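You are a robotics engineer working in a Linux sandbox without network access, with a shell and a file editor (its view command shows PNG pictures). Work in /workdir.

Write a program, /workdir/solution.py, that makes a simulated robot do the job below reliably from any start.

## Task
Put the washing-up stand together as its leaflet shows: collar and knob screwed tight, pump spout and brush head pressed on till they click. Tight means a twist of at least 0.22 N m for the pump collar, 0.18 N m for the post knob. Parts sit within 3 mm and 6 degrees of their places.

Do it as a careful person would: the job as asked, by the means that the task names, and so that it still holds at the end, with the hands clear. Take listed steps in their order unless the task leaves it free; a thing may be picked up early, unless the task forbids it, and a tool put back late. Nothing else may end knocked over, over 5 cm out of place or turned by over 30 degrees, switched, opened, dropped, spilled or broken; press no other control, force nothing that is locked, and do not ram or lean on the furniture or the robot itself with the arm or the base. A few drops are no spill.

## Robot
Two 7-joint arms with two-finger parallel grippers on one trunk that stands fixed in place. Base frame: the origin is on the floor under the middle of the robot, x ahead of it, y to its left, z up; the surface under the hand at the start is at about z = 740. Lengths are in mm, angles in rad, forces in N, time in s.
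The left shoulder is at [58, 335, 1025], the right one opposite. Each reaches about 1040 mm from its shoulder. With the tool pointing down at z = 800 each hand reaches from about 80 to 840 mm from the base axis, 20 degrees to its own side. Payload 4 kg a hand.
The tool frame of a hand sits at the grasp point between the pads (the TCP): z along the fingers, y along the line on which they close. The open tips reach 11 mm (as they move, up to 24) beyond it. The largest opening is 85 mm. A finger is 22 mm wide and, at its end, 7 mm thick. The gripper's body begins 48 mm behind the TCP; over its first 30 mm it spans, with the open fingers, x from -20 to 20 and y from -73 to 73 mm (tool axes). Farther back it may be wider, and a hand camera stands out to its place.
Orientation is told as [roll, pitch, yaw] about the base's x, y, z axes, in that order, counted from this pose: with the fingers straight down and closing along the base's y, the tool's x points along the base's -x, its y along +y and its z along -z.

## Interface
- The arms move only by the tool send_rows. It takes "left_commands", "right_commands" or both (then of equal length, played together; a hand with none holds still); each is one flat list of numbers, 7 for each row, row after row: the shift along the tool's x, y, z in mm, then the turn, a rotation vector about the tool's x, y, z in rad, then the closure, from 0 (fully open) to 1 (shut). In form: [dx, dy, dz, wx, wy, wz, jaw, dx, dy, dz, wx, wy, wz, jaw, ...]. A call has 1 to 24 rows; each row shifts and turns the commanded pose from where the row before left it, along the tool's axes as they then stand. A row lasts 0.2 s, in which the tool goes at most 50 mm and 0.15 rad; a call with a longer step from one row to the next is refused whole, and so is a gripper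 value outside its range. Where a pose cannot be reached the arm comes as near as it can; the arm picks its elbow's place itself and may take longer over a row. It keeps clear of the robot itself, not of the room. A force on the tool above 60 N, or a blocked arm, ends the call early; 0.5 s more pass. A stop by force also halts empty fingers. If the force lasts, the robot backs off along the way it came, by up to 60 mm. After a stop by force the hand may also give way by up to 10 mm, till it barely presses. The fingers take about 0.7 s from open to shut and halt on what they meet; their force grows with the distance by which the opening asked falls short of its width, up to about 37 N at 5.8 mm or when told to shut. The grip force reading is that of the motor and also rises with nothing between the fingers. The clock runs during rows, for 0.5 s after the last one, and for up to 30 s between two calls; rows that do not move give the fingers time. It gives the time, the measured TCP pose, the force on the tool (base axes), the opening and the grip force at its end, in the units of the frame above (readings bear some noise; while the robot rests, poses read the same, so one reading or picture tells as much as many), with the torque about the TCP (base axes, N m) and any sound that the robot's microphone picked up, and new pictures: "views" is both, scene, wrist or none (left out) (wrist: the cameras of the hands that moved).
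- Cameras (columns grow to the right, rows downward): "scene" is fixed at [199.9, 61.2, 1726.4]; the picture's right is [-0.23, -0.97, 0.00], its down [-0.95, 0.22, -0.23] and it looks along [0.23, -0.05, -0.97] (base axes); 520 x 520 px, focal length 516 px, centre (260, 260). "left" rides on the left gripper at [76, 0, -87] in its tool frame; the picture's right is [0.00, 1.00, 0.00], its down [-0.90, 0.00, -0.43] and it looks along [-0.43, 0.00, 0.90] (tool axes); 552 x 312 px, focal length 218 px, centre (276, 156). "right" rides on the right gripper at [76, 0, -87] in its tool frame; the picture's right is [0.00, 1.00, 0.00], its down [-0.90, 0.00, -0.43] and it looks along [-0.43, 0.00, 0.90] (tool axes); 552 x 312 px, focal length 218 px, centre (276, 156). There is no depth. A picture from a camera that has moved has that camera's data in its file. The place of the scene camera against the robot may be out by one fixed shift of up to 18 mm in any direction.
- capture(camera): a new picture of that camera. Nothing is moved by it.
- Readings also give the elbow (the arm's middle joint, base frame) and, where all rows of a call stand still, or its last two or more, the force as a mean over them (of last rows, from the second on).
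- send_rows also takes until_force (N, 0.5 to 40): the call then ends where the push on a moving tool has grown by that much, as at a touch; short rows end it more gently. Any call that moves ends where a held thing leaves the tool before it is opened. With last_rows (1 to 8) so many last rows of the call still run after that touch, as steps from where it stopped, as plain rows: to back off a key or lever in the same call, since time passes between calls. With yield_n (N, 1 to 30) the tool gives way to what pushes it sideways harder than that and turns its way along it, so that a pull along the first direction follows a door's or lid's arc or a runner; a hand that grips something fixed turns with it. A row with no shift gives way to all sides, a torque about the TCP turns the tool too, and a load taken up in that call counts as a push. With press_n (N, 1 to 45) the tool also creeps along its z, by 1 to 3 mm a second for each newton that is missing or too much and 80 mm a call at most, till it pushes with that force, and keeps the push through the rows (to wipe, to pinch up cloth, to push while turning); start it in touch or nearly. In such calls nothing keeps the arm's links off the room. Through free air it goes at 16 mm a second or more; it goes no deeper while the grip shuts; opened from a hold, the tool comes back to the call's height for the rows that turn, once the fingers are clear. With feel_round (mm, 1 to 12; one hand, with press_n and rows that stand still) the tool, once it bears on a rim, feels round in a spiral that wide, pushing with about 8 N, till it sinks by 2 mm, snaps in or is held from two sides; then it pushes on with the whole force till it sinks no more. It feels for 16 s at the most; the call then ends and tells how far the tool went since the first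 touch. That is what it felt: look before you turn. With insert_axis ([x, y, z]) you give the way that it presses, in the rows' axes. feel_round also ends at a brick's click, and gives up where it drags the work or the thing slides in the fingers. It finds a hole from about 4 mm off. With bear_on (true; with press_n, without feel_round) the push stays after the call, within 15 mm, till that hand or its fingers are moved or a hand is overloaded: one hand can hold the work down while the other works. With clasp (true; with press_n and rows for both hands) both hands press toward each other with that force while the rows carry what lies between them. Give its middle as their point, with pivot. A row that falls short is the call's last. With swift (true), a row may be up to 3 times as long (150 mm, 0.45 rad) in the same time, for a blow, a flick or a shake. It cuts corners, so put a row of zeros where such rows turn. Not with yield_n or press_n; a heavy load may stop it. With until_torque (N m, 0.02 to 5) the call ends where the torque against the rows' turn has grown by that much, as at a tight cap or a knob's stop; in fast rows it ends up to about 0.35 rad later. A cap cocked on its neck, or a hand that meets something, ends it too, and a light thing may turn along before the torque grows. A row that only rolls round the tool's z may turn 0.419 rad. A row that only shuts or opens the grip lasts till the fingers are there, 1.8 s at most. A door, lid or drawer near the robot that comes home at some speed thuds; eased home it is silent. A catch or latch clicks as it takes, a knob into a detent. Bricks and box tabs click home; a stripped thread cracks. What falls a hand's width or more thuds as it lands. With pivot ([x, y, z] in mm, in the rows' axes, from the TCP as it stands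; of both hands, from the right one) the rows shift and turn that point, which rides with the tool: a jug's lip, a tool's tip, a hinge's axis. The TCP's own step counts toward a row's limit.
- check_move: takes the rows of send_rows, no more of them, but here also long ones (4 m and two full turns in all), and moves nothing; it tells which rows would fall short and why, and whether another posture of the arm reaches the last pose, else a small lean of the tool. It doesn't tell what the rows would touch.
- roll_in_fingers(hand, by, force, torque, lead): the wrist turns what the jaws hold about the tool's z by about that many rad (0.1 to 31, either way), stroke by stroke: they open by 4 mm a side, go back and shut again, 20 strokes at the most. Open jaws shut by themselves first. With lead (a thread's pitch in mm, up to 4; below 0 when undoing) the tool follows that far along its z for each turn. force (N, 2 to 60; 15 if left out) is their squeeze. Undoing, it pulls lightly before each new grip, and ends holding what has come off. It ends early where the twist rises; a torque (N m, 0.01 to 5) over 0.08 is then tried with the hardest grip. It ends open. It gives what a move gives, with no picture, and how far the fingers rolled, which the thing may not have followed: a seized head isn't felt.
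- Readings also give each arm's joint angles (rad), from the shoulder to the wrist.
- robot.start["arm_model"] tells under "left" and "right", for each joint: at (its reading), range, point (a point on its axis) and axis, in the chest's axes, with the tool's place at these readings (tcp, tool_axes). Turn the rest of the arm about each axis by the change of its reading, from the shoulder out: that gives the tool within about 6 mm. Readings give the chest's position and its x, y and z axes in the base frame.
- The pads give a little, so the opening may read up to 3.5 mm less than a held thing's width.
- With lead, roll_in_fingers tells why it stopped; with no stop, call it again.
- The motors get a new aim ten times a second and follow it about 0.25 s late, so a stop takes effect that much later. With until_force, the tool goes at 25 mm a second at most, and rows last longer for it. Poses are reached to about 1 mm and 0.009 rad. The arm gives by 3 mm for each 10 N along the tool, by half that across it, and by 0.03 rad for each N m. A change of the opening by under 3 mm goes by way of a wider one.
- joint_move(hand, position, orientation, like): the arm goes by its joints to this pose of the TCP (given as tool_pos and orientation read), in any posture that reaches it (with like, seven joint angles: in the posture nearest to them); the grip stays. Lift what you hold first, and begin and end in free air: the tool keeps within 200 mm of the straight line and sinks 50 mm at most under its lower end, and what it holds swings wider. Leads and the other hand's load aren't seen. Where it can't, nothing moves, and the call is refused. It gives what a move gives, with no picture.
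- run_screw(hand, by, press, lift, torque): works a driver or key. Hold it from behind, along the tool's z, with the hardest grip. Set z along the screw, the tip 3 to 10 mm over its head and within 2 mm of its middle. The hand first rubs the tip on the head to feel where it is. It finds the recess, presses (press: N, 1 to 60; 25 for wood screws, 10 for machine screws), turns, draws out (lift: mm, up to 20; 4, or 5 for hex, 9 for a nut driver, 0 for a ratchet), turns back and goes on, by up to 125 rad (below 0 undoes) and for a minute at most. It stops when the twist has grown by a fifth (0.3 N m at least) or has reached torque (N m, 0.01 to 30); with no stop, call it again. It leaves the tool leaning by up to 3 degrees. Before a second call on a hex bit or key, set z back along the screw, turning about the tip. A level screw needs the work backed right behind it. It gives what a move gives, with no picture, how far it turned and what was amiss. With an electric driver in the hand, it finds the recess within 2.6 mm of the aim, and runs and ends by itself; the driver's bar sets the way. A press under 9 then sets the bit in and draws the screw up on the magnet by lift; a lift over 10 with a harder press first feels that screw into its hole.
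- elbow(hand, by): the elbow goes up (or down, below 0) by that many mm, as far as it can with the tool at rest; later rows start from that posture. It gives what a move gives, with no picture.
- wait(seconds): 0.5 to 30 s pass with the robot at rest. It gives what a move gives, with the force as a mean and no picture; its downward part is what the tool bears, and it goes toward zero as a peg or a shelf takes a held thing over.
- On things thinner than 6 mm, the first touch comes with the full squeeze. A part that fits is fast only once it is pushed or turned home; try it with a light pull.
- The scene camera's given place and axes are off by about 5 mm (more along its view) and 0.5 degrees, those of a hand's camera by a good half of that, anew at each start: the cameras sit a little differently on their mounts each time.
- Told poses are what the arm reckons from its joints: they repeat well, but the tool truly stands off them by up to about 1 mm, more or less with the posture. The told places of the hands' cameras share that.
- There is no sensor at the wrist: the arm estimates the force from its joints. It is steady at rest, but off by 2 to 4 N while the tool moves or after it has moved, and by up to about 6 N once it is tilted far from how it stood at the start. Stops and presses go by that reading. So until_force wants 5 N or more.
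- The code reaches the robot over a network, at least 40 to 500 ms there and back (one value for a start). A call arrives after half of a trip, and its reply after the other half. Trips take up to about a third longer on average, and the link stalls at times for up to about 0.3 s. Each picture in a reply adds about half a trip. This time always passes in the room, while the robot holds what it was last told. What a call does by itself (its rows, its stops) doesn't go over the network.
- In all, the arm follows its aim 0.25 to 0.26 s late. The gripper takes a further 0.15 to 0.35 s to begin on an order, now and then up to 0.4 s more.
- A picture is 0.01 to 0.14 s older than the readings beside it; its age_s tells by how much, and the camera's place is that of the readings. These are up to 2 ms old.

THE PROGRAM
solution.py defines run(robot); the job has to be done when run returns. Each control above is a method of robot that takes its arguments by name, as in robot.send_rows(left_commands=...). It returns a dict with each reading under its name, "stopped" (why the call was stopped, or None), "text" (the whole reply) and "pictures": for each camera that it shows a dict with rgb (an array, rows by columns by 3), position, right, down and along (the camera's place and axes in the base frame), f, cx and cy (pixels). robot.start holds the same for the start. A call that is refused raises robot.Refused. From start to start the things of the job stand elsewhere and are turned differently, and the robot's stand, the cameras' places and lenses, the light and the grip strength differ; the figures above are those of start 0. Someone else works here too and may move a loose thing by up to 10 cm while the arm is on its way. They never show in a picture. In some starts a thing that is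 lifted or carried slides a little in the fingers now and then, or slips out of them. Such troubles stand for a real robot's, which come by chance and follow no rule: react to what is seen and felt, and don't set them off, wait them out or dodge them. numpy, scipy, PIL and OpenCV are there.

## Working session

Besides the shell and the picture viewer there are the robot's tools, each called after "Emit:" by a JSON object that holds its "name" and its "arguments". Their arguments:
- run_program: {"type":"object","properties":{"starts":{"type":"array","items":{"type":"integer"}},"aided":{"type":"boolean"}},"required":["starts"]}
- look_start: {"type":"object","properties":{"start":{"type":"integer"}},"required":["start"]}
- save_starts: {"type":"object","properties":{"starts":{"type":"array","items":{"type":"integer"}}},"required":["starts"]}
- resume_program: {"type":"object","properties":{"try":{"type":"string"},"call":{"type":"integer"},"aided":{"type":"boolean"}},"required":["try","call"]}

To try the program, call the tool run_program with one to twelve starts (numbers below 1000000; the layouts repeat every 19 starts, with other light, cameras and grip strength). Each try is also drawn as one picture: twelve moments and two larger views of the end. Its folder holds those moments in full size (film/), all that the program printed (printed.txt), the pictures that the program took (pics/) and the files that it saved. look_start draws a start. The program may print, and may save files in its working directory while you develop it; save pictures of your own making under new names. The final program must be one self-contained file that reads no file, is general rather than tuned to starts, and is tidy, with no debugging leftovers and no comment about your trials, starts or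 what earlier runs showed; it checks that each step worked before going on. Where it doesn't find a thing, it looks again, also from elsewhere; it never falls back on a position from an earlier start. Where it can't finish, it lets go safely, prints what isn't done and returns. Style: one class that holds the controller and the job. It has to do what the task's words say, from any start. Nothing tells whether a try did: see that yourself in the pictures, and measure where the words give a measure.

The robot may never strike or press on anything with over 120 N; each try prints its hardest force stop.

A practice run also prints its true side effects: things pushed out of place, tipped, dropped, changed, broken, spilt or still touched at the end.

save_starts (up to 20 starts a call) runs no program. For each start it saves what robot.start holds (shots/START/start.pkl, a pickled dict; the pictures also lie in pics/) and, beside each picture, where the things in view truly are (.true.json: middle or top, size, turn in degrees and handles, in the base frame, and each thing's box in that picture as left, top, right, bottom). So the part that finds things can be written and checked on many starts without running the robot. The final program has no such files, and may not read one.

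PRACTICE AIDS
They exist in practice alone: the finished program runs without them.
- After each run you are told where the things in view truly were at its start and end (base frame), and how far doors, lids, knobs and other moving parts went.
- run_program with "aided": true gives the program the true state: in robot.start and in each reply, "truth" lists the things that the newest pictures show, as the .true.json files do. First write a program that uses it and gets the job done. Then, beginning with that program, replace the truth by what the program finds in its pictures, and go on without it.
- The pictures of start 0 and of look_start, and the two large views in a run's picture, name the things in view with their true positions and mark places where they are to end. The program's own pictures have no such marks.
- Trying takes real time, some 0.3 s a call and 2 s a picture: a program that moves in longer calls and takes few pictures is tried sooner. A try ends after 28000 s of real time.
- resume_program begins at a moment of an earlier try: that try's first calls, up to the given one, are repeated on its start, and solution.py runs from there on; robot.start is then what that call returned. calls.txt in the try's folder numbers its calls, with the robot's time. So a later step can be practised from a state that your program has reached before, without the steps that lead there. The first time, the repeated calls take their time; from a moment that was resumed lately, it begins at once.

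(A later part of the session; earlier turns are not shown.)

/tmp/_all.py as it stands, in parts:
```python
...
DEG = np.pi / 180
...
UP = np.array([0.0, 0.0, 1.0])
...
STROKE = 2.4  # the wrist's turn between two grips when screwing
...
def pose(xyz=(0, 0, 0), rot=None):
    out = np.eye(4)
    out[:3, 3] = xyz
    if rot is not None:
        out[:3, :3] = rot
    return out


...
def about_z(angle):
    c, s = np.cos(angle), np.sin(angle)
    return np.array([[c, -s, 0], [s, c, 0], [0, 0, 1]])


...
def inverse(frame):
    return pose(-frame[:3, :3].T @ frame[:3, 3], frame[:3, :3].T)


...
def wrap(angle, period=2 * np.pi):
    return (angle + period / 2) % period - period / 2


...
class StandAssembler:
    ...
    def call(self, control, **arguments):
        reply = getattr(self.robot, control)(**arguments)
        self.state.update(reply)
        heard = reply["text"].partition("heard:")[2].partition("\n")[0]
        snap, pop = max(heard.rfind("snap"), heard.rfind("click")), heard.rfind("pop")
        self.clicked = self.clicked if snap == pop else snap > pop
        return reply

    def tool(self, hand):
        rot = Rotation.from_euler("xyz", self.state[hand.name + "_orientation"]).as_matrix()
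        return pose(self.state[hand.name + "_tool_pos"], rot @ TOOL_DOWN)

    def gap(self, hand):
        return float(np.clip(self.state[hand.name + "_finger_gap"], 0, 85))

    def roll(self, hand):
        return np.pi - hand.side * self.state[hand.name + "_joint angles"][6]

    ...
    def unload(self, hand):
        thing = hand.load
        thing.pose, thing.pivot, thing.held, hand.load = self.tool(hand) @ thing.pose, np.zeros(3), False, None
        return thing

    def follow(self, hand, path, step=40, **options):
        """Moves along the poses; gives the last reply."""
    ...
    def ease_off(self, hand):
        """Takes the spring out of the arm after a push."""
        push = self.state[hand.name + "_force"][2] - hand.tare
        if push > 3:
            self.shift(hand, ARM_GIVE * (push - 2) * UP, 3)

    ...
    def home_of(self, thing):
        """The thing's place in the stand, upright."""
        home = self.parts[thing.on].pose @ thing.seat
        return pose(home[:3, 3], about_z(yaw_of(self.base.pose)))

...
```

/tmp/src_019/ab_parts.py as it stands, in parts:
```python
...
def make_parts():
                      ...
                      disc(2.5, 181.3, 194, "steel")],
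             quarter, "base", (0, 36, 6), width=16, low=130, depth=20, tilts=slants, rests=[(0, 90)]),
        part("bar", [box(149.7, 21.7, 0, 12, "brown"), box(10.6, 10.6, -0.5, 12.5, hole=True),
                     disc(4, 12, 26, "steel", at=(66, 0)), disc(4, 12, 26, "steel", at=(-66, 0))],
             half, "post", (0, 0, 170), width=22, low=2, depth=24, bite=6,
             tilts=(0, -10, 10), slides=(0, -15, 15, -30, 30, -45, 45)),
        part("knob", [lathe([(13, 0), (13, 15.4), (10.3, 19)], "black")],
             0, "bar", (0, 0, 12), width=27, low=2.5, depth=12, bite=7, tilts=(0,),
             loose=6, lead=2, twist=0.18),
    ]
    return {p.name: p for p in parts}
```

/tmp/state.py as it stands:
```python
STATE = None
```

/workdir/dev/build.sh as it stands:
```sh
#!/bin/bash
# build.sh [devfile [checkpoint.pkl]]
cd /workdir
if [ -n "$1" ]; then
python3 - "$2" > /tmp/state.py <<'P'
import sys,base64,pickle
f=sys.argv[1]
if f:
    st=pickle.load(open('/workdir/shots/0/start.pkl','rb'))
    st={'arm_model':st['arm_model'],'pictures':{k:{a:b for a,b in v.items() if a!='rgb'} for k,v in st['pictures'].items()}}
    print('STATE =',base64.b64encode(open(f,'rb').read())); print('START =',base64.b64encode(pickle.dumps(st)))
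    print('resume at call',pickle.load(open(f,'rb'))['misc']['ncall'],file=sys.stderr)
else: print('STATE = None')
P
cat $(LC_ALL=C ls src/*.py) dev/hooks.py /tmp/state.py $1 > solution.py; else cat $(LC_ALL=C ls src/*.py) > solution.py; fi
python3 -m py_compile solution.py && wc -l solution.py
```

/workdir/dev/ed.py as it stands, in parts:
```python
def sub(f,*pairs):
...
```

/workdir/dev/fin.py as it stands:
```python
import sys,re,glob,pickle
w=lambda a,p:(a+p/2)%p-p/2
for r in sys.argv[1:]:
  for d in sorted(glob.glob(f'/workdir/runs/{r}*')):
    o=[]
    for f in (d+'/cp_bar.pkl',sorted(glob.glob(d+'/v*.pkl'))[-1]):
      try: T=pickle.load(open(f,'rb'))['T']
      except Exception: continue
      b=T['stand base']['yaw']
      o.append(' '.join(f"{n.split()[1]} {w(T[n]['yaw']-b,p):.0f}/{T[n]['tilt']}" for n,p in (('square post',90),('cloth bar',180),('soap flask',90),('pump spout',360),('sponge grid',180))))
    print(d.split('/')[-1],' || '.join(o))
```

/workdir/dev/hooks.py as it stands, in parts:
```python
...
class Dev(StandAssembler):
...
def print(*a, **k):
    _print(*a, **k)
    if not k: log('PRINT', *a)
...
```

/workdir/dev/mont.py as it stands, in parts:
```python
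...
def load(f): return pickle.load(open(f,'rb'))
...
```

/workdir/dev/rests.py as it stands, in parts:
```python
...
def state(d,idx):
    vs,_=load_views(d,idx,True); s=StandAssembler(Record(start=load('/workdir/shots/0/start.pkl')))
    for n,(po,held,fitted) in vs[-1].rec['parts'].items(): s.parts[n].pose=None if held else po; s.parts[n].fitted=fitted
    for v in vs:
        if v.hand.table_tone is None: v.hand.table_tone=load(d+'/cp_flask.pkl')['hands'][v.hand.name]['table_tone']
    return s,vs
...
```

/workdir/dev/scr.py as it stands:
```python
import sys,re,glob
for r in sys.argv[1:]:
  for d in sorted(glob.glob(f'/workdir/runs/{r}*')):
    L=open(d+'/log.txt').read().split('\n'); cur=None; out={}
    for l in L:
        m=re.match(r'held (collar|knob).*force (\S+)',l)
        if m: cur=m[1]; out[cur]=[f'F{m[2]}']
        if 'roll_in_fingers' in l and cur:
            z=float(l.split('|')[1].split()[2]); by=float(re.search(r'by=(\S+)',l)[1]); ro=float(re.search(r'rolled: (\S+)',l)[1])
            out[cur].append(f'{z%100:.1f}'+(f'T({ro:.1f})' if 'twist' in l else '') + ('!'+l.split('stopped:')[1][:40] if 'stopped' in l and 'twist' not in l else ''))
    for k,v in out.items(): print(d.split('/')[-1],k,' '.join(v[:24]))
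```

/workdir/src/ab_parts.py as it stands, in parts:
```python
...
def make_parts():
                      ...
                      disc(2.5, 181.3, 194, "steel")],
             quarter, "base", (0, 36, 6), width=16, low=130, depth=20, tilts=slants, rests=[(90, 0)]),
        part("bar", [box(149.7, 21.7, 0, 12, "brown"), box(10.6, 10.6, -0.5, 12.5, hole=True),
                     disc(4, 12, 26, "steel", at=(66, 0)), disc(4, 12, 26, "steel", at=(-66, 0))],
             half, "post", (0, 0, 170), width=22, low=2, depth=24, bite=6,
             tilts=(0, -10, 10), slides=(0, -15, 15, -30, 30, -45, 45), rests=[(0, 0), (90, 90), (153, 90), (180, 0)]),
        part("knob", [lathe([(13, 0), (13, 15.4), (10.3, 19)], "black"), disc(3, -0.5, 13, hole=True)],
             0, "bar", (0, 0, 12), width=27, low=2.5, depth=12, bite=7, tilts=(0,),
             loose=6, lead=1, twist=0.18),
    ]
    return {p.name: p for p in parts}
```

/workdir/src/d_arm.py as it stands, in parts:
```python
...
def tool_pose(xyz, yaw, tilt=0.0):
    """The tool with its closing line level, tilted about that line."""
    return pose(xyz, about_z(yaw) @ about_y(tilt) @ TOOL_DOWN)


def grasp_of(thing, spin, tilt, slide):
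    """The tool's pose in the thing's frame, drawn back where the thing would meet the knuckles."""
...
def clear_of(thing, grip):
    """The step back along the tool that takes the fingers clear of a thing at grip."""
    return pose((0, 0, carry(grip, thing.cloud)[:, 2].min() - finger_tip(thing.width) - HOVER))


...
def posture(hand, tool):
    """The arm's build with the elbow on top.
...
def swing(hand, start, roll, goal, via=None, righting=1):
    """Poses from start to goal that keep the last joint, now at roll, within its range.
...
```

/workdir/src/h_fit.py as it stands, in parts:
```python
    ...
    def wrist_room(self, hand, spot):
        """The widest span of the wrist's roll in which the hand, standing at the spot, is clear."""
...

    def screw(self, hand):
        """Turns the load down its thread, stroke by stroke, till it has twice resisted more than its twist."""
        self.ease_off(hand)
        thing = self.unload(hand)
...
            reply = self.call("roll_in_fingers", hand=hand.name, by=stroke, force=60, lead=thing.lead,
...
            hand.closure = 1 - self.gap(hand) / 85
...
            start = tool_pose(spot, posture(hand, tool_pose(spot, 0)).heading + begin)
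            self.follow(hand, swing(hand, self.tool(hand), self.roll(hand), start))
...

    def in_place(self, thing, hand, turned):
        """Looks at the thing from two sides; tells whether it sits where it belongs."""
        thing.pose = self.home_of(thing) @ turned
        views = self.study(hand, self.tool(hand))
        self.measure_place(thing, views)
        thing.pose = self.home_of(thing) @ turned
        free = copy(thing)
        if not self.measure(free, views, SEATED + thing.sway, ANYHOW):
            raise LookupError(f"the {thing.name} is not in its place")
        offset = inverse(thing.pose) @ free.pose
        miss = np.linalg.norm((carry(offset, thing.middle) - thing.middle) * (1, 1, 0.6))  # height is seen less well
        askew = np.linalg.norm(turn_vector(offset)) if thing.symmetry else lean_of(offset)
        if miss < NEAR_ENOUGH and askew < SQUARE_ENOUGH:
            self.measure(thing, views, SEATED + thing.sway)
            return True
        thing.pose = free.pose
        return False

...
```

```bash
cd /workdir && python3 - <<'P'
import sys; sys.path.insert(0,'dev')
from ed import sub
sub('src/ab_parts.py',("loose=6, lead=2, twist=0.18","loose=6, lead=1, twist=0.18"))
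sub('src/h_fit.py',(('    def screw(self, hand):','    def in_place('),'''    def screw(self, hand):
        """Turns the load down its thread, stroke by stroke, till it has twice resisted more than its twist."""
        self.ease_off(hand)
        thing = self.unload(hand)
        grasp = grasp_of(thing, 0, 0, 0)
        lowest = (self.home_of(thing) @ grasp)[:3, 3]
        end, begin = self.wrist_room(hand, lowest)
        stops, sunk = [False], 0
        while sum(stops[-3:]) < 2 and sunk < 2 * thing.loose:
            stroke = float(np.clip(self.roll(hand) - end, 0.3, 0.8 if stops[-1] else STROKE))
            reply = self.call("roll_in_fingers", hand=hand.name, by=stroke, force=60, lead=thing.lead,
                              torque=thing.twist * (1.6 if stops[-1] else 1.35))
            stops.append("twist" in str(reply["stopped"]))
            sunk += thing.lead * stroke / (2 * np.pi)
            hand.closure = 1 - self.gap(hand) / 85
            spot = lowest + max(0, thing.loose - 1 - sunk) * UP
            start = tool_pose(spot, posture(hand, tool_pose(spot, 0)).heading + begin)
            self.follow(hand, swing(hand, self.tool(hand), self.roll(hand), start))
        self.follow(hand, [self.tool(hand) @ clear_of(thing, inverse(grasp))], 12)
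        return sum(stops[-3:]) == 2

'''))
P
awk '/^take head/{p=1} p' runs/022_start66/log.txt | cut -c1-260 | tr -s ' ' | head -90
```

```text
take head left 3.5 tilt 0 spare 24 to [455. 24. 870.]
 #425 1024s l 1r | 418.6 369.3 1250.2 | -0.1 0.1 -179.8 F -1 0 0 Tz -0.07 g 66.3 j3 0.7 el 305
 #426 1027s l 16r | 345.3 28.4 1120.4 | -0.2 0.2 149.7 F 0 0 -1 Tz 0.14 g 66.3 j3 0.3 el 244
 #427 1031s l 16r | 301.4 -176.8 821.5 | -0.1 0.0 144.9 F -1 0 0 Tz 0.08 g 66.3 j3 0.2 el 40
 view 98 left
 #430 1035s l 6r | 373.3 -188.4 820.2 | 0.0 0.0 145.0 F -1 0 0 Tz 0.01 g 66.3 j3 0.2 el 31
 view 99 left
measure head True [98, 99] 0.76[ 0.8 -0.1 0. ] at [ 374. -187.9 758.1] y-5.1 l0.0 | err [1. 0.1 0.1] y17.0 l0
 #433 1040s l 13r until_force=9 | 373.6 -186.9 764.7 | 0.0 0.0 144.9 F 0 -1 -1 Tz 0.1 g 66.3 j3 0.2 el 16
 #434 1042s l 1r | 374.1 -187.4 764.6 | 0.1 0.1 144.9 F -1 0 0 Tz 0.0 g 41.9 j3 0.2 el 16
 view 100 left
measure head* True [100] 0.74[-0.1 0. -0. ] at [ 374.2 -187.5 758.1] y-5.1 l0.1 | err [1.2 0.5 0.1] y17.0 l0
 #437 1045s l 3r | 374.4 -187.8 786.8 | 0.1 0.1 144.9 F 0 1 -1 Tz -0.12 g 41.9 j3 0.2 el 23
held head [ 0.1 0.02 15.07] [-0. -0.11 0.03] force 26.7
 #438 1047s l 15r | 377.9 -140.5 928.1 | 0.0 0.3 145.3 F 1 0 -1 Tz -0.17 g 0.0 j3 0.2 el 90 stopped in row 8 (left hand): the held thing left the tool; the commanded pose is now the measured one
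FIND AGAIN head at [ 376.1 -142.5 920.6] y-4.8 l0.0 | err [-57.9 -44.5 162.6] y176.0 l180
 #440 1052s l 11r | 306.3 -141.8 1020.4 | 0.1 -0.1 179.9 F 0 0 0 Tz -0.02 g 0.0 j3 0.3 el 115
 view 101 left
 #443 1055s l 8r | 395.4 -72.3 1020.3 | 0.1 -0.1 179.9 F -2 0 -1 Tz -0.13 g 0.0 j3 0.4 el 138
 view 102 left
 #446 1060s l 9r | 396.2 -212.1 1019.4 | -0.5 0.1 179.9 F 0 0 -1 Tz -0.06 g 0.0 j3 0.3 el 38
 view 103 left
search head True 21s [101, 102, 103] 0@-0:0.86 0@26:0.44 90@0:0.47 90@26:0.55 180@-0:0.84 180@26:0.51 180@-0:0.84 0.84 at [435. -97.4 758.1] y0.2 l180.0 | err [1. 0.6 0.1] y176.0 l180
 #449 1071s r 1r | 377.0 -520.9 1196.7 | -0.3 0.0 -180.0 F -1 0 1 Tz -0.07 g 85.1 j3 0.8 el -334
 #450 1074s l 14r | 407.4 79.0 1143.8 | 0.2 0.4 170.3 F -1 1 -1 Tz 0.01 g 0.0 j3 0.4 el 243
 #451 1078s l 14r | 419.1 370.0 1247.7 | 0.3 0.0 -180.0 F 0 1 -1 Tz 0.03 g 0.0 j3 0.7 el 307
 #452 1081s r 13r | 412.6 -256.2 1099.5 | -0.1 -0.2 143.3 F 0 -1 0 Tz -0.24 g 85.1 j3 0.4 el -308
 #453 1084s r 12r | 434.0 -97.5 892.9 | 0.3 -0.1 115.1 F 0 1 0 Tz -0.04 g 85.1 j3 0.4 el -190
 view 104 right
 #456 1091s r 21r | 434.6 -97.5 953.3 | -0.1 0.2 -147.4 F 1 -1 -2 Tz -0.04 g 85.1 j3 0.1 el -243
 view 105 right
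 #459 1097s r 22r | 434.1 -97.4 872.4 | -0.1 -0.3 -50.4 F 0 2 2 Tz -0.13 g 85.1 j3 -0.3 el -257
 view 106 right
search head True 11s [104, 105, 106] 0@-0:0.83 0@26:0.49 90@0:0.46 90@26:0.34 180@-0:0.86 180@26:0.56 180@-0:0.86 0.86 at [434.1 -98. 758.1] y-0.5 l180.0 | err [0.1 0. 0.1] y176.0 l180
take head right 111.2 tilt 140 spare 24 to [ 447. -268. 740.]
 #462 1120s r 1r | 434.1 -97.6 872.7 | 0.0 -0.3 -50.4 F 0 1 1 Tz -0.09 g 66.0 j3 -0.3 el -257
 #463 1124s r 19r | 459.6 -66.2 847.7 | -0.1 -39.8 -0.2 F 0 0 0 Tz -0.18 g 66.0 j3 0.1 el -145
 view 107 right
 #466 1128s r 6r | 395.9 -97.8 818.5 | 0.0 -40.1 -0.6 F 3 0 -1 Tz -0.14 g 66.0 j3 -0.1 el -129
 view 108 right
measure head True [107, 108] 0.76[-0.1 0.2 -0. ] 0.78[-0. 0.2 -0.1] at [434.1 -97.7 758.1] y-0.5 l180.0 | err [0.1 0.3 0.1] y176.0 l180
 #469 1133s r 11r until_force=9 | 424.9 -97.6 783.2 | 0.0 -40.0 0.0 F -1 0 0 Tz -0.04 g 66.0 j3 -0.1 el -112
 #470 1135s r 1r | 425.0 -97.4 783.2 | 0.0 -40.1 0.0 F -1 0 0 Tz -0.01 g 41.9 j3 -0.1 el -112
 view 109 right
measure head* True [109] 0.76[-0.6 0.1 0. ] at [434.5 -97.3 758.5] y-0.5 l180.0 | err [ 0.5 -0.3 0.5] y176.0 l180
 #473 1138s r 3r | 424.2 -97.5 805.2 | 0.0 -40.0 -0.1 F -1 0 -1 Tz -0.22 g 41.9 j3 -0.1 el -128
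held head [-0.32 0.14 14.42] [0.3 0.11 0.36] force 26.4
 #474 1143s r 18r | 389.6 -144.0 885.4 | 0.1 -13.8 -74.1 F 0 1 0 Tz -0.04 g 41.9 j3 0.0 el -220
 #475 1147s r 18r | 392.1 -212.8 885.6 | 0.0 25.6 171.1 F 0 0 -1 Tz -0.13 g 41.9 j3 0.9 el -218
 #476 1155s r 18r | 425.6 -254.8 791.9 | 0.9 49.8 150.5 F -1 1 0 Tz -0.09 g 41.9 j3 0.1 el -73
 view 110 right
measure head* True [110] 0.81[0.1 0.1 0. ] 0.85[-0.6 -0. 0.9] at [ 447. -267.5 782.8] y149.8 l90.0 | err [-1. -0.5 0.8] y-119.0 l90
 #479 1158s r 4r until_force=9 | 426.1 -255.4 774.3 | 0.2 49.8 150.5 F 0 0 0 Tz -0.14 g 41.9 j3 0.1 el -61
 #480 1160s r 6r press_n=5.4 | 426.1 -255.3 770.5 | 0.1 50.2 150.4 F 0 0 5 Tz -0.17 g 41.9 j3 0.1 el -56
press head [6. 1.2] {} left [ -22.74 -282.66 -108.8 ] F [0.0, 0.2, 5.3]
 #481 1162s r 1r | 425.9 -255.0 770.5 | 0.2 50.2 150.4 F 0 0 0 Tz -0.23 g 56.1 j3 0.1 el -56
 #482 1163s r 4r | 395.0 -238.0 798.4 | 0.2 49.7 150.4 F -1 0 -2 Tz -0.37 g 56.1 j3 0.1 el -59
take head right 48.0 tilt 40 spare 24 to [ 357. -199. 740.]
 #483 1174s r 1r | 395.0 -238.1 798.3 | 0.2 49.7 150.4 F -1 1 -3 Tz -0.29 g 66.0 j3 0.1 el -59
 #484 1180s r 23r | 460.2 -292.5 879.5 | 0.3 6.5 -148.8 F 0 -2 1 Tz -0.09 g 66.0 j3 -0.9 el -456
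 #485 1182s r 23r | 482.3 -311.8 869.4 | 0.2 8.8 -113.2 F 0 0 2 Tz -0.08 g 66.0 j3 -2.2 el -593 right hand out of reach, approached as far as the arm can: row 7 (row 7: joint 6, 7 at its end (1 is at the shoulder); short by 6.0 mm and 0.105 rad)
 #486 1184s r 2r | 481.9 -311.4 899.1 | 0.2 8.8 -113.2 F 0 1 0 Tz -0.16 g 66.0 j3 -2.2 el -596
 #487 1185s elbow r by=100 | 481.9 -311.3 899.3 | 0.2 8.8 -113.2 F 0 1 0 Tz -0.16 g 66.0 j3 -2.2 el -596 right hand out of reach, approached as far as the arm can: row 1
 #488 1186s r 23r | 481.2 -310.7 898.4 | 0.2 9.3 -112.7 F 0 2 1 Tz -0.16 g 66.0 j3 -2.2 el -594 right hand out of reach, approached as far as the arm can: row 3 (row 3: joint 6, 7 at its end (1 is at the shoulder); short by 4.0 mm and 0.035 rad)
 #489 1187s r 2r | 481.3 -310.7 928.6 | 0.2 9.3 -112.7 F 1 0 1 Tz -0.07 g 66.0 j3 -2.2 el -593
 #490 1188s elbow r by=100 | 481.4 -310.8 928.5 | 0.2 9.3 -112.7 F 2 0 2 Tz -0.07 g 66.0 j3 -2.2 el -593 right hand out of reach, approached as far as the arm can: row 1
 #491 1189s r 23r | 481.4 -310.8 928.4 | 0.2 9.3 -112.7 F 1 0 2 Tz -0.06 g 66.0 j3 -2.2 el -593 right hand out of reach, approached as far as the arm can: row 2 (row 2: joint 6, 7 at its end (1 is at the shoulder); short by 4.0 mm and 0.035 rad)
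 #492 1191s r 2r | 479.5 -310.1 957.7 | 0.2 9.3 -112.7 F 1 -2 2 Tz -0.08 g 66.0 j3 -2.3 el -591
 #493 1192s elbow r by=100 | 479.6 -310.1 957.8 | 0.2 9.3 -112.7 F 0 -1 2 Tz -0.1 g 66.0 j3 -2.3 el -591 right hand out of reach, approached as far as the arm can: row 1
FIND AGAIN head at [ 447. -268. 761.2] y150.0 l90.0 | err [0. 0. 0.2] y-126.0 l89
 #494 1193s r 17r | 478.8 -309.5 968.2 | 0.6 9.6 -112.6 F 2 -1 2 Tz -0.03 g 66.0 j3 -2.3 el -593 right hand out of reach, approached as far as the arm can: row 1 (row 1: joint 6, 7 at its end (1 is at the shoulder); short by 21.0 mm and 0.0 rad)
 #495 1194s r 2r | 477.5 -307.7 990.3 | 0.6 9.6 -113.1 F -1 0 0 Tz -0.11 g 66.0 j3 -2.3 el -589 right hand out of reach, approached as far as the arm can: row 2 (row 2: joint 6, 7 at its end (1 is at the shoulder); short by 8.0 mm and 0.0 rad)
 #496 1195s elbow r by=100 | 477.5 -307.8 989.9 | 0.6 9.6 -113.1 F -1 0 0 Tz -0.09 g 66.0 j3 -2.3 el -589 right hand out of reach, approached as far as the arm can: row 1
 #497 1196s r 16r | 475.9 -307.3 1009.8 | 0.6 9.6 -113.6 F 0 -1 0 Tz -0.13 g 66.0 j3 -2.3 el -589 right hand out of reach, approached as far as the arm can: row 1 (row 1: joint 6, 7 at its end (1 is at the shoulder); short by 11.0 mm and 0.0 rad)
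 #498 1197s r 2r | 474.7 -305.3 1024.1 | 1.0 9.6 -113.6 F -1 0 0 Tz -0.23 g 66.0 j3 -2.3 el -586 right hand out of reach, approached as far as the arm can: row 2 (row 2: joint 6, 7 at its end (1 is at the shoulder); short by 16.0 mm and 0.0 rad)
 #499 1198s elbow r by=100 | 474.6 -305.3 1023.9 | 1.0 9.6 -113.6 F -1 0 0 Tz -0.26 g 66.0 j3 -2.3 el -586 right hand out of reach, approached as far as the arm can: row 1
 #500 1202s r 16r | 361.6 -259.5 1020.9 | -0.2 -0.2 179.8 F 0 0 1 Tz -0.09 g 66.0 j3 -1.9 el -559
 #501 1204s elbow r by=100 | 361.6 -259.4 1020.7 | -0.2 -0.1 179.9 F 1 -2 2 Tz -0.01 g 66.0 j3 -1.6 el -471
 view 111 right
 #504 1208s r 8r | 451.6 -188.9 1019.8 | 0.0 0.0 179.9 F -1 0 0 Tz -0.04 g 66.0 j3 -1.3 el -433
 #505 1210s elbow r by=100 | 451.6 -189.2 1020.1 | 0.0 0.1 179.8 F 0 0 1 Tz -0.05 g 66.0 j3 -0.3 el -317 right hand out of reach, approached as far as the arm can: row 1
 view 112 right
 #508 1215s r 9r | 451.5 -329.4 1020.7 | -0.1 0.1 180.0 F 0 1 0 Tz -0.15 g 66.0 j3 -0.4 el -371
 view 113 right
search head True 66s [111, 112, 113] 0@-0:0.54 0@26:0.55 90@0:0.88 90@26:0.51 180@-0:0.58 180@26:0.58 90@0:0.88 0.88 at [ 446.9 -269.1 761.2] y-30.9 l90.0 | err [-0.1 -1.1 0.2] y-126.0 l89
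 #511 1232s r 1r | 451.5 -329.2 1020.7 | 0.0 0.1 180.0 F 0 1 0 Tz -0.12 g 84.8 j3 -0.4 el -370
 #512 1238s r 22r | 446.2 -269.1 805.8 | 0.0 0.1 92.6 F 1 -1 1 Tz -0.13 g 84.8 j3 -0.5 el -376
 #513 1239s elbow r by=100 | 446.5 -269.5 806.1 | 0.0 0.1 92.6 F 0 -1 0 Tz -0.12 g 84.8 j3 -0.3 el -353 right hand out of reach, approached as far as the arm can: row 1
 view 114 right
 #516 1245s r 19r | 446.7 -269.3 806.5 | 0.1 -0.2 -170.6 F 0 1 1 Tz -0.11 g 84.8 j3 -0.9 el -455
```

```bash
cd /workdir && awk '/^take head/{p=1} p' runs/022_start66/log.txt | cut -c1-230 | tr -s ' ' | sed -n 90,400p | grep -v '^ view' | awk '/GAVE UP head/{print; exit} {print}' | sed 's/right hand out of reach, approached as far as the arm can/OOR/' | grep -vE '^ #.* r 2r|elbow r' | head -70; echo; for d in runs/019* runs/022*; do echo -n "$d: "; grep -v ' elbow ' $d/log.txt | grep -c 'out of reach'; done
```

```text
 #516 1245s r 19r | 446.7 -269.3 806.5 | 0.1 -0.2 -170.6 F 0 1 1 Tz -0.11 g 84.8 j3 -0.9 el -455
 #520 1253s r 19r | 466.7 -300.8 826.3 | 0.2 0.2 -107.6 F 2 -1 3 Tz -0.09 g 84.8 j3 -2.0 el -570 OOR: row 13 (row 13: joint 6, 7 at its end (1 is at the shoulder); short by 3
 #523 1256s r 10r | 464.9 -298.4 856.6 | 0.2 0.1 -106.6 F 0 0 0 Tz -0.08 g 84.8 j3 -2.1 el -569 OOR: row 2 (row 2: joint 6, 7 at its end (1 is at the shoulder); short by 2.0 
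 #526 1260s r 11r | 463.3 -297.8 886.3 | 0.2 0.0 -106.7 F -2 1 0 Tz -0.19 g 84.8 j3 -2.1 el -567 OOR: row 2 (row 2: joint 6, 7 at its end (1 is at the shoulder); short by 2.0
GAVE UP head the right hand finds no clear way

runs/019_start38: 0
runs/019_start41: 0
runs/019_start44: 3
runs/019_start45: 0
runs/019_start46: 0
runs/019_start47: 0
runs/019_start49: 0
runs/019_start50: 0
runs/019_start51: 3
runs/019_start52: 0
runs/019_start53: 0
runs/019_start56: 0
runs/022_start57: 0
runs/022_start58: 0
runs/022_start59: 0
runs/022_start60: 0
runs/022_start61: 0
runs/022_start62: 2
runs/022_start63: 0
runs/022_start64: 3
runs/022_start65: 0
runs/022_start66: 16
runs/022_start70: 0
runs/022_start75: 0
```

```bash
cd /workdir && for r in 022_start75 022_start65; do echo == $r; awk '/^take insert/{p=1} /checkpoint insert/{exit} p' runs/$r/log.txt | grep -E '^take|TAKE|measure insert|DROPPED|TOUCH|FIND|search|held| 1r ' | cut -c1-210 | tr -s ' ' | head -42; done
```

```text
== 022_start75
take insert right 19.9 tilt 42 spare 24 to [420. 146. 768.]
 #167 306s r 1r | 416.4 -14.8 840.7 | 0.1 -10.2 -123.0 F 0 0 1 Tz -0.09 g 38.7 j3 -0.1 el -157
measure insert True [43, 44] 0.74[0.7 0.3 0.1] 0.75[ 0.6 1. -0. ] at [ 527.5 -128.4 750.7] y87.8 l82.0 | err [-0.5 0.6 0.7] y177.0 l82
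 #175 318s r 1r | 529.1 -78.0 769.0 | -0.2 -39.7 -92.3 F 0 -1 -1 Tz -0.36 g 14.8 j3 -0.1 el -72
measure insert* True [45] 0.61[-0.5 0.1 -0. ] at [ 527. -128.8 751. ] y87.6 l81.9 | err [-1. 1.2 1. ] y177.0 l82
held insert [-0.15 0.08 16.12] [-0.09 -0.21 0.08] force 21.1
 #180 324s r 1r | 516.0 -51.7 900.4 | 5.3 -34.6 -92.2 F 0 0 0 Tz -0.3 g 14.8 j3 -0.1 el -98
 #181 325s r 1r | 515.6 -50.0 900.7 | 5.2 -34.4 -92.1 F -1 0 0 Tz -0.16 g 84.8 j3 -0.1 el -98 heard: thud, thud, thud
 #183 329s r 1r | 529.1 -76.6 901.9 | 0.1 -39.5 -92.4 F 0 1 1 Tz -0.31 g 84.8 j3 -0.1 el -93
DROPPED insert [510.0, -332.0, 755.0] tilt 91 from [ 520. -153. 866.]
FIND AGAIN insert at [ 518.5 -100.7 878.1] y90.8 l77.0 | err [ 8.5 231.3 123.1] y31.0 l91
search insert True 14s [47, 48, 49] 0@4:0.13 82@-0:0.69 82@26:0.50 89@2:0.77 0.69 at [ 505.7 -331.9 750.6] y117.7 l82.0 | err [-4.3 0.1 -4.4] y31.0 l91
 #196 356s r 1r | 539.9 -223.6 1019.0 | -0.2 -0.2 -179.7 F -1 -1 1 Tz -0.2 g 84.8 j3 0.1 el -286
search insert True 25s [50, 51, 52] 82@-0:0.59 82@26:0.39 91@1:0.80 0.8 at [ 509.2 -331.2 755.7] y121.6 l91.4 | err [-0.8 0.8 0.7] y31.0 l91
take insert right 70.4 tilt 110 spare 14 to [ 291. -268. 740.]
 #208 396s r 1r | 505.9 -332.2 895.8 | 0.0 -0.1 -82.0 F 1 0 1 Tz -0.19 g 39.6 j3 -0.4 el -389
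measure insert True [53, 54] 0.81[ 0. 0.4 -0.2] 0.81[-0.1 0.5 -0.1] at [ 509.1 -330.9 755.5] y121.8 l91.4 | err [-0.9 1.1 0.5] y31.0 l91
 #216 410s r 1r | 511.5 -318.2 829.3 | 6.6 -18.2 120.0 F -1 0 0 Tz -0.12 g 29.6 j3 0.3 el -321
 #218 415s r 1r | 494.2 -304.8 769.6 | 7.1 -18.2 119.8 F 0 1 0 Tz -0.03 g 27.2 j3 0.2 el -316
 #221 418s r 1r | 494.2 -304.7 769.6 | 7.1 -18.2 119.8 F 0 0 0 Tz -0.09 g 28.9 j3 0.2 el -316
TAKE FAILED insert
take insert right 70.4 tilt 110 spare 14 to [ 291. -268. 740.]
 #223 426s r 1r | 510.7 -318.4 829.4 | 6.7 -18.7 120.0 F 0 -1 0 Tz -0.2 g 38.7 j3 0.3 el -323
measure insert True [56, 57] 0.80[-0.3 -0.9 0.1] 0.81[-0.5 -0.6 0.2] at [ 509.1 -331.6 755.6] y121.5 l91.4 | err [-0.9 0.4 0.6] y31.0 l92
 #230 434s r 1r | 511.0 -318.9 829.1 | 7.1 -18.1 119.8 F 0 0 1 Tz -0.11 g 28.9 j3 0.3 el -321
 #232 438s r 1r | 494.8 -305.5 770.2 | 6.6 -18.6 120.0 F 0 0 2 Tz -0.15 g 27.6 j3 0.2 el -320
 #235 440s r 1r | 494.7 -305.5 770.1 | 6.6 -18.6 120.0 F 0 0 1 Tz -0.09 g 29.2 j3 0.2 el -320
TAKE FAILED insert
take insert right 70.5 tilt 110 spare 14 to [ 291. -268. 740.]
 #237 448s r 1r | 511.1 -318.8 829.5 | 7.0 -18.5 119.4 F 0 -1 0 Tz -0.06 g 39.3 j3 0.3 el -323
measure insert True [59, 60] 0.81[ 0.2 0.5 -0.2] 0.81[ 0.1 0.7 -0. ] at [ 509.1 -331.2 755.4] y121.7 l91.4 | err [-0.9 0.8 0.4] y31.0 l92
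 #244 456s r 1r | 511.1 -319.0 829.4 | 6.7 -18.5 119.8 F 1 0 0 Tz -0.01 g 29.2 j3 0.2 el -324
 #246 460s r 1r | 493.8 -305.2 769.3 | 6.8 -18.5 119.8 F 1 0 1 Tz 0.08 g 27.2 j3 0.2 el -320
 #249 463s r 1r | 493.9 -305.1 769.3 | 6.8 -18.5 119.8 F 1 0 0 Tz 0.07 g 28.9 j3 0.2 el -320
TAKE FAILED insert
take insert right 70.4 tilt 110 spare 14 to [ 291. -268. 740.]
 #251 469s r 1r | 511.4 -318.7 829.1 | 6.8 -18.5 120.3 F 0 -1 1 Tz -0.03 g 38.7 j3 0.2 el -324
measure insert True [62, 63] 0.80[ 0.3 -0.2 -0.1] 0.80[0.2 0. 0.1] at [ 509.1 -331.6 755.4] y122.1 l91.4 | err [-0.9 1.4 0.4] y31.0 l92
 #258 476s r 1r | 511.0 -318.8 829.3 | 7.1 -17.9 119.7 F 1 -1 1 Tz -0.03 g 28.9 j3 0.2 el -322
 #260 481s r 1r | 493.7 -305.0 768.7 | 6.6 -18.4 120.3 F 1 -1 1 Tz -0.04 g 27.6 j3 0.2 el -320
 #263 484s r 1r | 493.7 -305.0 768.7 | 6.6 -18.4 120.3 F 1 -1 1 Tz -0.04 g 29.2 j3 0.2 el -320
TAKE FAILED insert
== 022_start65
take insert left 10.2 tilt 10 spare 24 to [412. 209. 768.]
 #169 377s l 1r | 419.8 369.1 1249.9 | 0.1 0.2 179.9 F 1 3 1 Tz -0.06 g 38.9 j3 0.1 el 337
measure insert True [43, 44] 0.77[ 0.2 -0.1 0. ] 0.77[-0.3 -0.3 0. ] at [562.4 -99. 798. ] y91.4 l0.0 | err [-0.6 -0. 0. ] y-87.0 l0
 #180 404s l 1r | 563.5 -96.0 851.4 | 0.0 -10.2 -103.5 F 0 0 2 Tz 0.02 g 14.9 j3 0.1 el 117
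measure insert* True [45] 0.69[-0.4 -0. -0. ] at [562.7 -99.5 798.1] y91.4 l0.1 | err [-0.3 -0.5 0.1] y-87.0 l0
held insert [-0.75 -0.03 16.39] [-0.01 0.3 0.11] force 31.6
 #186 415s l 1r | 549.5 -69.5 952.5 | 5.6 6.7 -102.9 F 1 0 1 Tz 0.01 g 85.2 j3 0.3 el 91 heard: thud, thud
DROPPED insert [531.0, 18.0, 750.0] tilt 82 from [567. -45. 850.]
FIND AGAIN insert at [558.1 -58.9 901.8] y90.9 l18.0 | err [ 27.1 -76.9 151.8] y111.0 l82
search insert True 18s [47, 48] 0@4:0.11 82@-0:0.88 82@26:0.66 82@-0:0.88 0.88 at [531. 16.8 750.6] y-160.4 l82.0 | err [-0. -1.2 0.6] y111.0 l82
 #197 441s l 1r | 587.2 24.8 1019.6 | 0.0 -0.3 -179.9 F 0 0 2 Tz 0.02 g 85.2 j3 -0.0 el 187
search insert True 20s [49, 50, 51] 82@0:0.80 82@26:0.21 82@0:0.80 0.8 at [530.5 17.5 750.6] y-160.3 l82.0 | err [-0.5 -0.5 0.6] y111.0 l82
take insert left 82.0 tilt 120 spare 14 to [564. 152. 740.]
 #210 484s l 1r | 531.2 16.4 795.9 | -0.1 0.3 -117.0 F -1 2 0 Tz -0.02 g 39.1 j3 0.2 el 127
measure insert True [52, 53] 0.80[ 0.5 -0.3 0. ] 0.80[ 0.4 -0.4 0. ] at [530.9 17.4 750.6] y-160.5 l82.0 | err [-0.1 -0.6 0.6] y111.0 l82
 #219 506s l 1r | 552.7 26.0 828.2 | -0.1 37.9 19.5 F 1 2 2 Tz -0.14 g 29.3 j3 -0.3 el 225
 #221 512s l 1r | 510.0 9.6 768.6 | -0.1 37.9 19.4 F 1 0 1 Tz -0.19 g 27.1 j3 -0.3 el 224
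 #224 515s l 1r | 510.0 9.6 768.6 | -0.1 37.9 19.4 F 1 0 1 Tz -0.15 g 29.3 j3 -0.3 el 225
TAKE FAILED insert
take insert left 81.2 tilt 120 spare 14 to [564. 152. 740.]
 #226 524s l 1r | 553.6 25.5 827.5 | -0.3 38.4 19.4 F 1 2 1 Tz 0.01 g 38.9 j3 -0.3 el 223
measure insert True [55, 56] 0.79[-0.6 0.6 -0. ] 0.80[-0.6 0.6 -0. ] at [530.7 17.1 750.6] y-159.5 l82.0 | err [-0.3 -0.9 0.6] y112.0 l82
 #233 534s l 1r | 553.3 25.9 828.2 | -0.1 38.0 19.5 F 2 1 2 Tz -0.04 g 29.3 j3 -0.3 el 224
 #235 540s l 1r | 510.0 9.4 769.4 | 0.0 37.7 20.4 F 3 0 2 Tz -0.18 g 27.1 j3 -0.3 el 228
 #238 543s l 1r | 510.1 9.4 769.4 | 0.0 37.7 20.4 F 2 0 2 Tz -0.09 g 29.3 j3 -0.3 el 228
TAKE FAILED insert
take insert left 82.6 tilt 120 spare 14 to [564. 152. 740.]
 #240 550s l 1r | 552.6 25.7 827.1 | -0.2 38.2 20.3 F 0 1 0 Tz -0.03 g 38.9 j3 -0.3 el 228
measure insert True [58, 59] 0.80[0.1 0.4 0. ] 0.79[ 0.1 0.3 -0. ] at [530.9 17.1 750.6] y-159.1 l82.0 | err [-1.1 0.1 0.6] y112.0 l82
 #247 560s l 1r | 553.1 25.4 828.1 | 0.5 38.3 20.8 F 2 2 1 Tz 0.05 g 29.3 j3 -0.4 el 225
 #249 566s l 1r | 510.7 8.8 769.4 | -0.3 37.8 20.5 F 2 0 2 Tz -0.17 g 27.1 j3 -0.3 el 228
 #252 570s l 1r | 510.7 8.8 769.4 | -0.3 37.9 20.5 F 2 0 2 Tz -0.2 g 29.3 j3 -0.3 el 228
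TAKE FAILED insert
take insert left 82.2 tilt 120 spare 14 to [564. 152. 740.]
 #254 577s l 1r | 552.3 26.2 827.7 | 0.2 37.8 20.9 F 1 1 1 Tz -0.2 g 39.1 j3 -0.3 el 227
measure insert True [61, 62] 0.80[ 0.1 -0.4 0. ] 0.79[ 0. -0.4 -0. ] at [531.1 16.6 750.6] y-159.0 l82.0 | err [-0.9 -0.4 0.6] y113.0 l82
 #261 587s l 1r | 553.2 26.0 828.6 | 0.0 37.8 21.0 F 1 2 -1 Tz -0.07 g 29.3 j3 -0.3 el 228
 #263 593s l 1r | 510.6 8.7 769.0 | 0.0 37.8 21.0 F 2 1 2 Tz -0.08 g 27.1 j3 -0.4 el 229
 #266 597s l 1r | 510.6 8.7 768.9 | 0.0 37.8 21.0 F 2 1 2 Tz -0.14 g 29.3 j3 -0.4 el 229
TAKE FAILED insert
take insert left 82.5 tilt 120 spare 14 to [564. 152. 740.]
 #268 604s l 1r | 553.1 25.2 827.9 | -0.3 38.1 20.9 F 0 1 1 Tz -0.05 g 39.1 j3 -0.4 el 230
```

```bash
cd /workdir && python3 - <<'P'
import pickle
st=pickle.load(open('shots/0/start.pkl','rb'))
for h in ('left','right'): print(st['arm_model'][h]['range'])
P
cat > dev/x_b.py <<'P'
def run(robot):
    s = Dev(robot); h = s.right
    for xyz, yaw, tilt in (((430, -300, 1080), 110, 0), ((330, -300, 1080), 110, 0), ((430, -300, 1080), 180, 40), ((600, -300, 1100), 180, 70)):
        goal = tool_pose(xyz, yaw * DEG, tilt * DEG) @ pose(rot=about_z(1.2 * bool(tilt)))
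        s.follow(h, [goal])
        j = s.state['right_joint angles']; print(xyz, j)
        for k in range(2):
            j = s.state['right_joint angles']
            like = [*j[:4], wrap(j[4] + np.pi), -j[5], wrap(j[6] + np.pi)]
            try:
                s.call('joint_move', hand='right', position=s.state['right_tool_pos'], orientation=s.state['right_orientation'], like=[float(a) for a in like])
                print('  ->', s.state['right_joint angles'], s.state['time_s'])
            except robot.Refused as e: print('  refused', str(e)[:150]); break
P
dev/build.sh dev/x_b.py
```

```text
[[-3.05433, 3.05433], [-2.19911, 2.19911], [-3.05433, 3.05433], [0.03491, 2.53073], [-3.05433, 3.05433], [-2.04204, 2.04204], [-3.05433, 3.05433]]
[[-3.05433, 3.05433], [-2.19911, 2.19911], [-3.05433, 3.05433], [0.03491, 2.53073], [-3.05433, 3.05433], [-2.04204, 2.04204], [-3.05433, 3.05433]]
1687 solution.py
```

Emit:
{"name": "run_program", "arguments": {"starts": [66], "aided": true}}

```text
start 66: the program ran to its end; ended at 130 s after 12 calls; force stops 0; side effects: none; picture: runs/023_start66/film.png
truly, at the start (base frame, mm): stand base middle [467.0, 109.0, 753.0], turned -89.0 degrees; soap flask middle [322.0, 260.0, 787.0], turned -107.0 degrees; pump insert middle [493.0, -85.0, 798.0], turned -89.0 degrees; sponge grid middle [623.0, 117.0, 748.0], turned -150.0 degrees; brush pot middle [334.0, -113.0, 761.0], turned 73.0 degrees; brush handle middle [286.0, -193.0, 801.0], turned 20.0 degrees; square post middle [495.0, -141.0, 867.0], turned -89.0 degrees; cloth bar middle [370.0, 35.0, 753.0], turned -90.0 degrees; pump collar middle [532.0, 319.0, 748.0], turned -131.0 degrees; pump spout middle [329.0, 142.0, 752.0],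 turned -4.0 degrees; brush head middle [373.0, -188.0, 758.0], turned 17.0 degrees; post knob middle [295.0, 21.0, 749.0], turned 43.0 degrees; packing block middle [494.0, -113.0, 775.0], turned -89.0 degrees; link piece middle [595.0, -245.0, 747.0], turned -90.0 degrees; power block middle [665.0, -247.0, 751.0], turned -90.0 degrees
truly, at the end (base frame, mm): stand base middle [467.0, 109.0, 753.0], turned -89.0 degrees; soap flask middle [322.0, 260.0, 787.0], turned -107.0 degrees; pump insert middle [493.0, -85.0, 798.0], turned -89.0 degrees; sponge grid middle [623.0, 117.0, 748.0], turned -150.0 degrees; brush pot middle [334.0, -113.0, 761.0], turned 73.0 degrees; brush handle middle [286.0, -193.0, 801.0], turned 20.0 degrees; square post middle [495.0, -141.0, 867.0], turned -89.0 degrees; cloth bar middle [370.0, 35.0, 753.0], turned -90.0 degrees; pump collar middle [532.0, 319.0, 748.0], turned -131.0 degrees; pump spout middle [329.0, 142.0, 752.0], turned -4.0 degrees; brush head middle [373.0, -188.0, 758.0], turned 17.0 degrees; post knob middle [295.0, 21.0, 749.0], turned 43.0 degrees; packing block middle [494.0, -113.0, 775.0], turned -89.0 degrees; link piece middle [595.0, -245.0, 747.0], turned -90.0 degrees; power block middle [665.0, -247.0, 751.0], turned -90.0 degrees; lamp module middle [665.0, -348.0, 751.0], turned -90.0 degrees
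(430, -300, 1080) [-0.449, 1.021, -2.084, 1.484, 0.991, 2.049, 3.06]
  -> [-0.485, 0.974, -2.026, 1.487, -2.192, -1.986, -0.037] 18.2
  -> [-0.459, 1.018, -2.08, 1.487, 0.984, 2.037, 3.06] 34.0
(330, -300, 1080) [-0.461, 1.028, -2.107, 1.513, 0.99, 2.047, 3.056]
  -> [-0.503, 0.977, -2.047, 1.52, -2.194, -1.981, -0.035] 50.1
  -> [-0.471, 1.021, -2.098, 1.517, 0.983, 2.035, 3.061] 68.4
(430, -300, 1080) [-0.473, 1.035, -2.145, 1.574, 1.021, 2.047, 3.06]
  -> [-0.513, 0.986, -2.089, 1.574, -2.159, -1.983, -0.03] 84.1
  -> [-0.478, 1.035, -2.15, 1.58, 1.021, 2.044, 3.063] 99.6
(600, -300, 1100) [-0.48, 1.031, -2.149, 1.588, 1.033, 2.04, 3.065]
  -> [-0.52, 0.983, -2.094, 1.592, -2.143, -1.974, -0.033] 114.2
  -> [-0.483, 1.028, -2.149, 1.592, 1.033, 2.035, 3.061] 130.1
```

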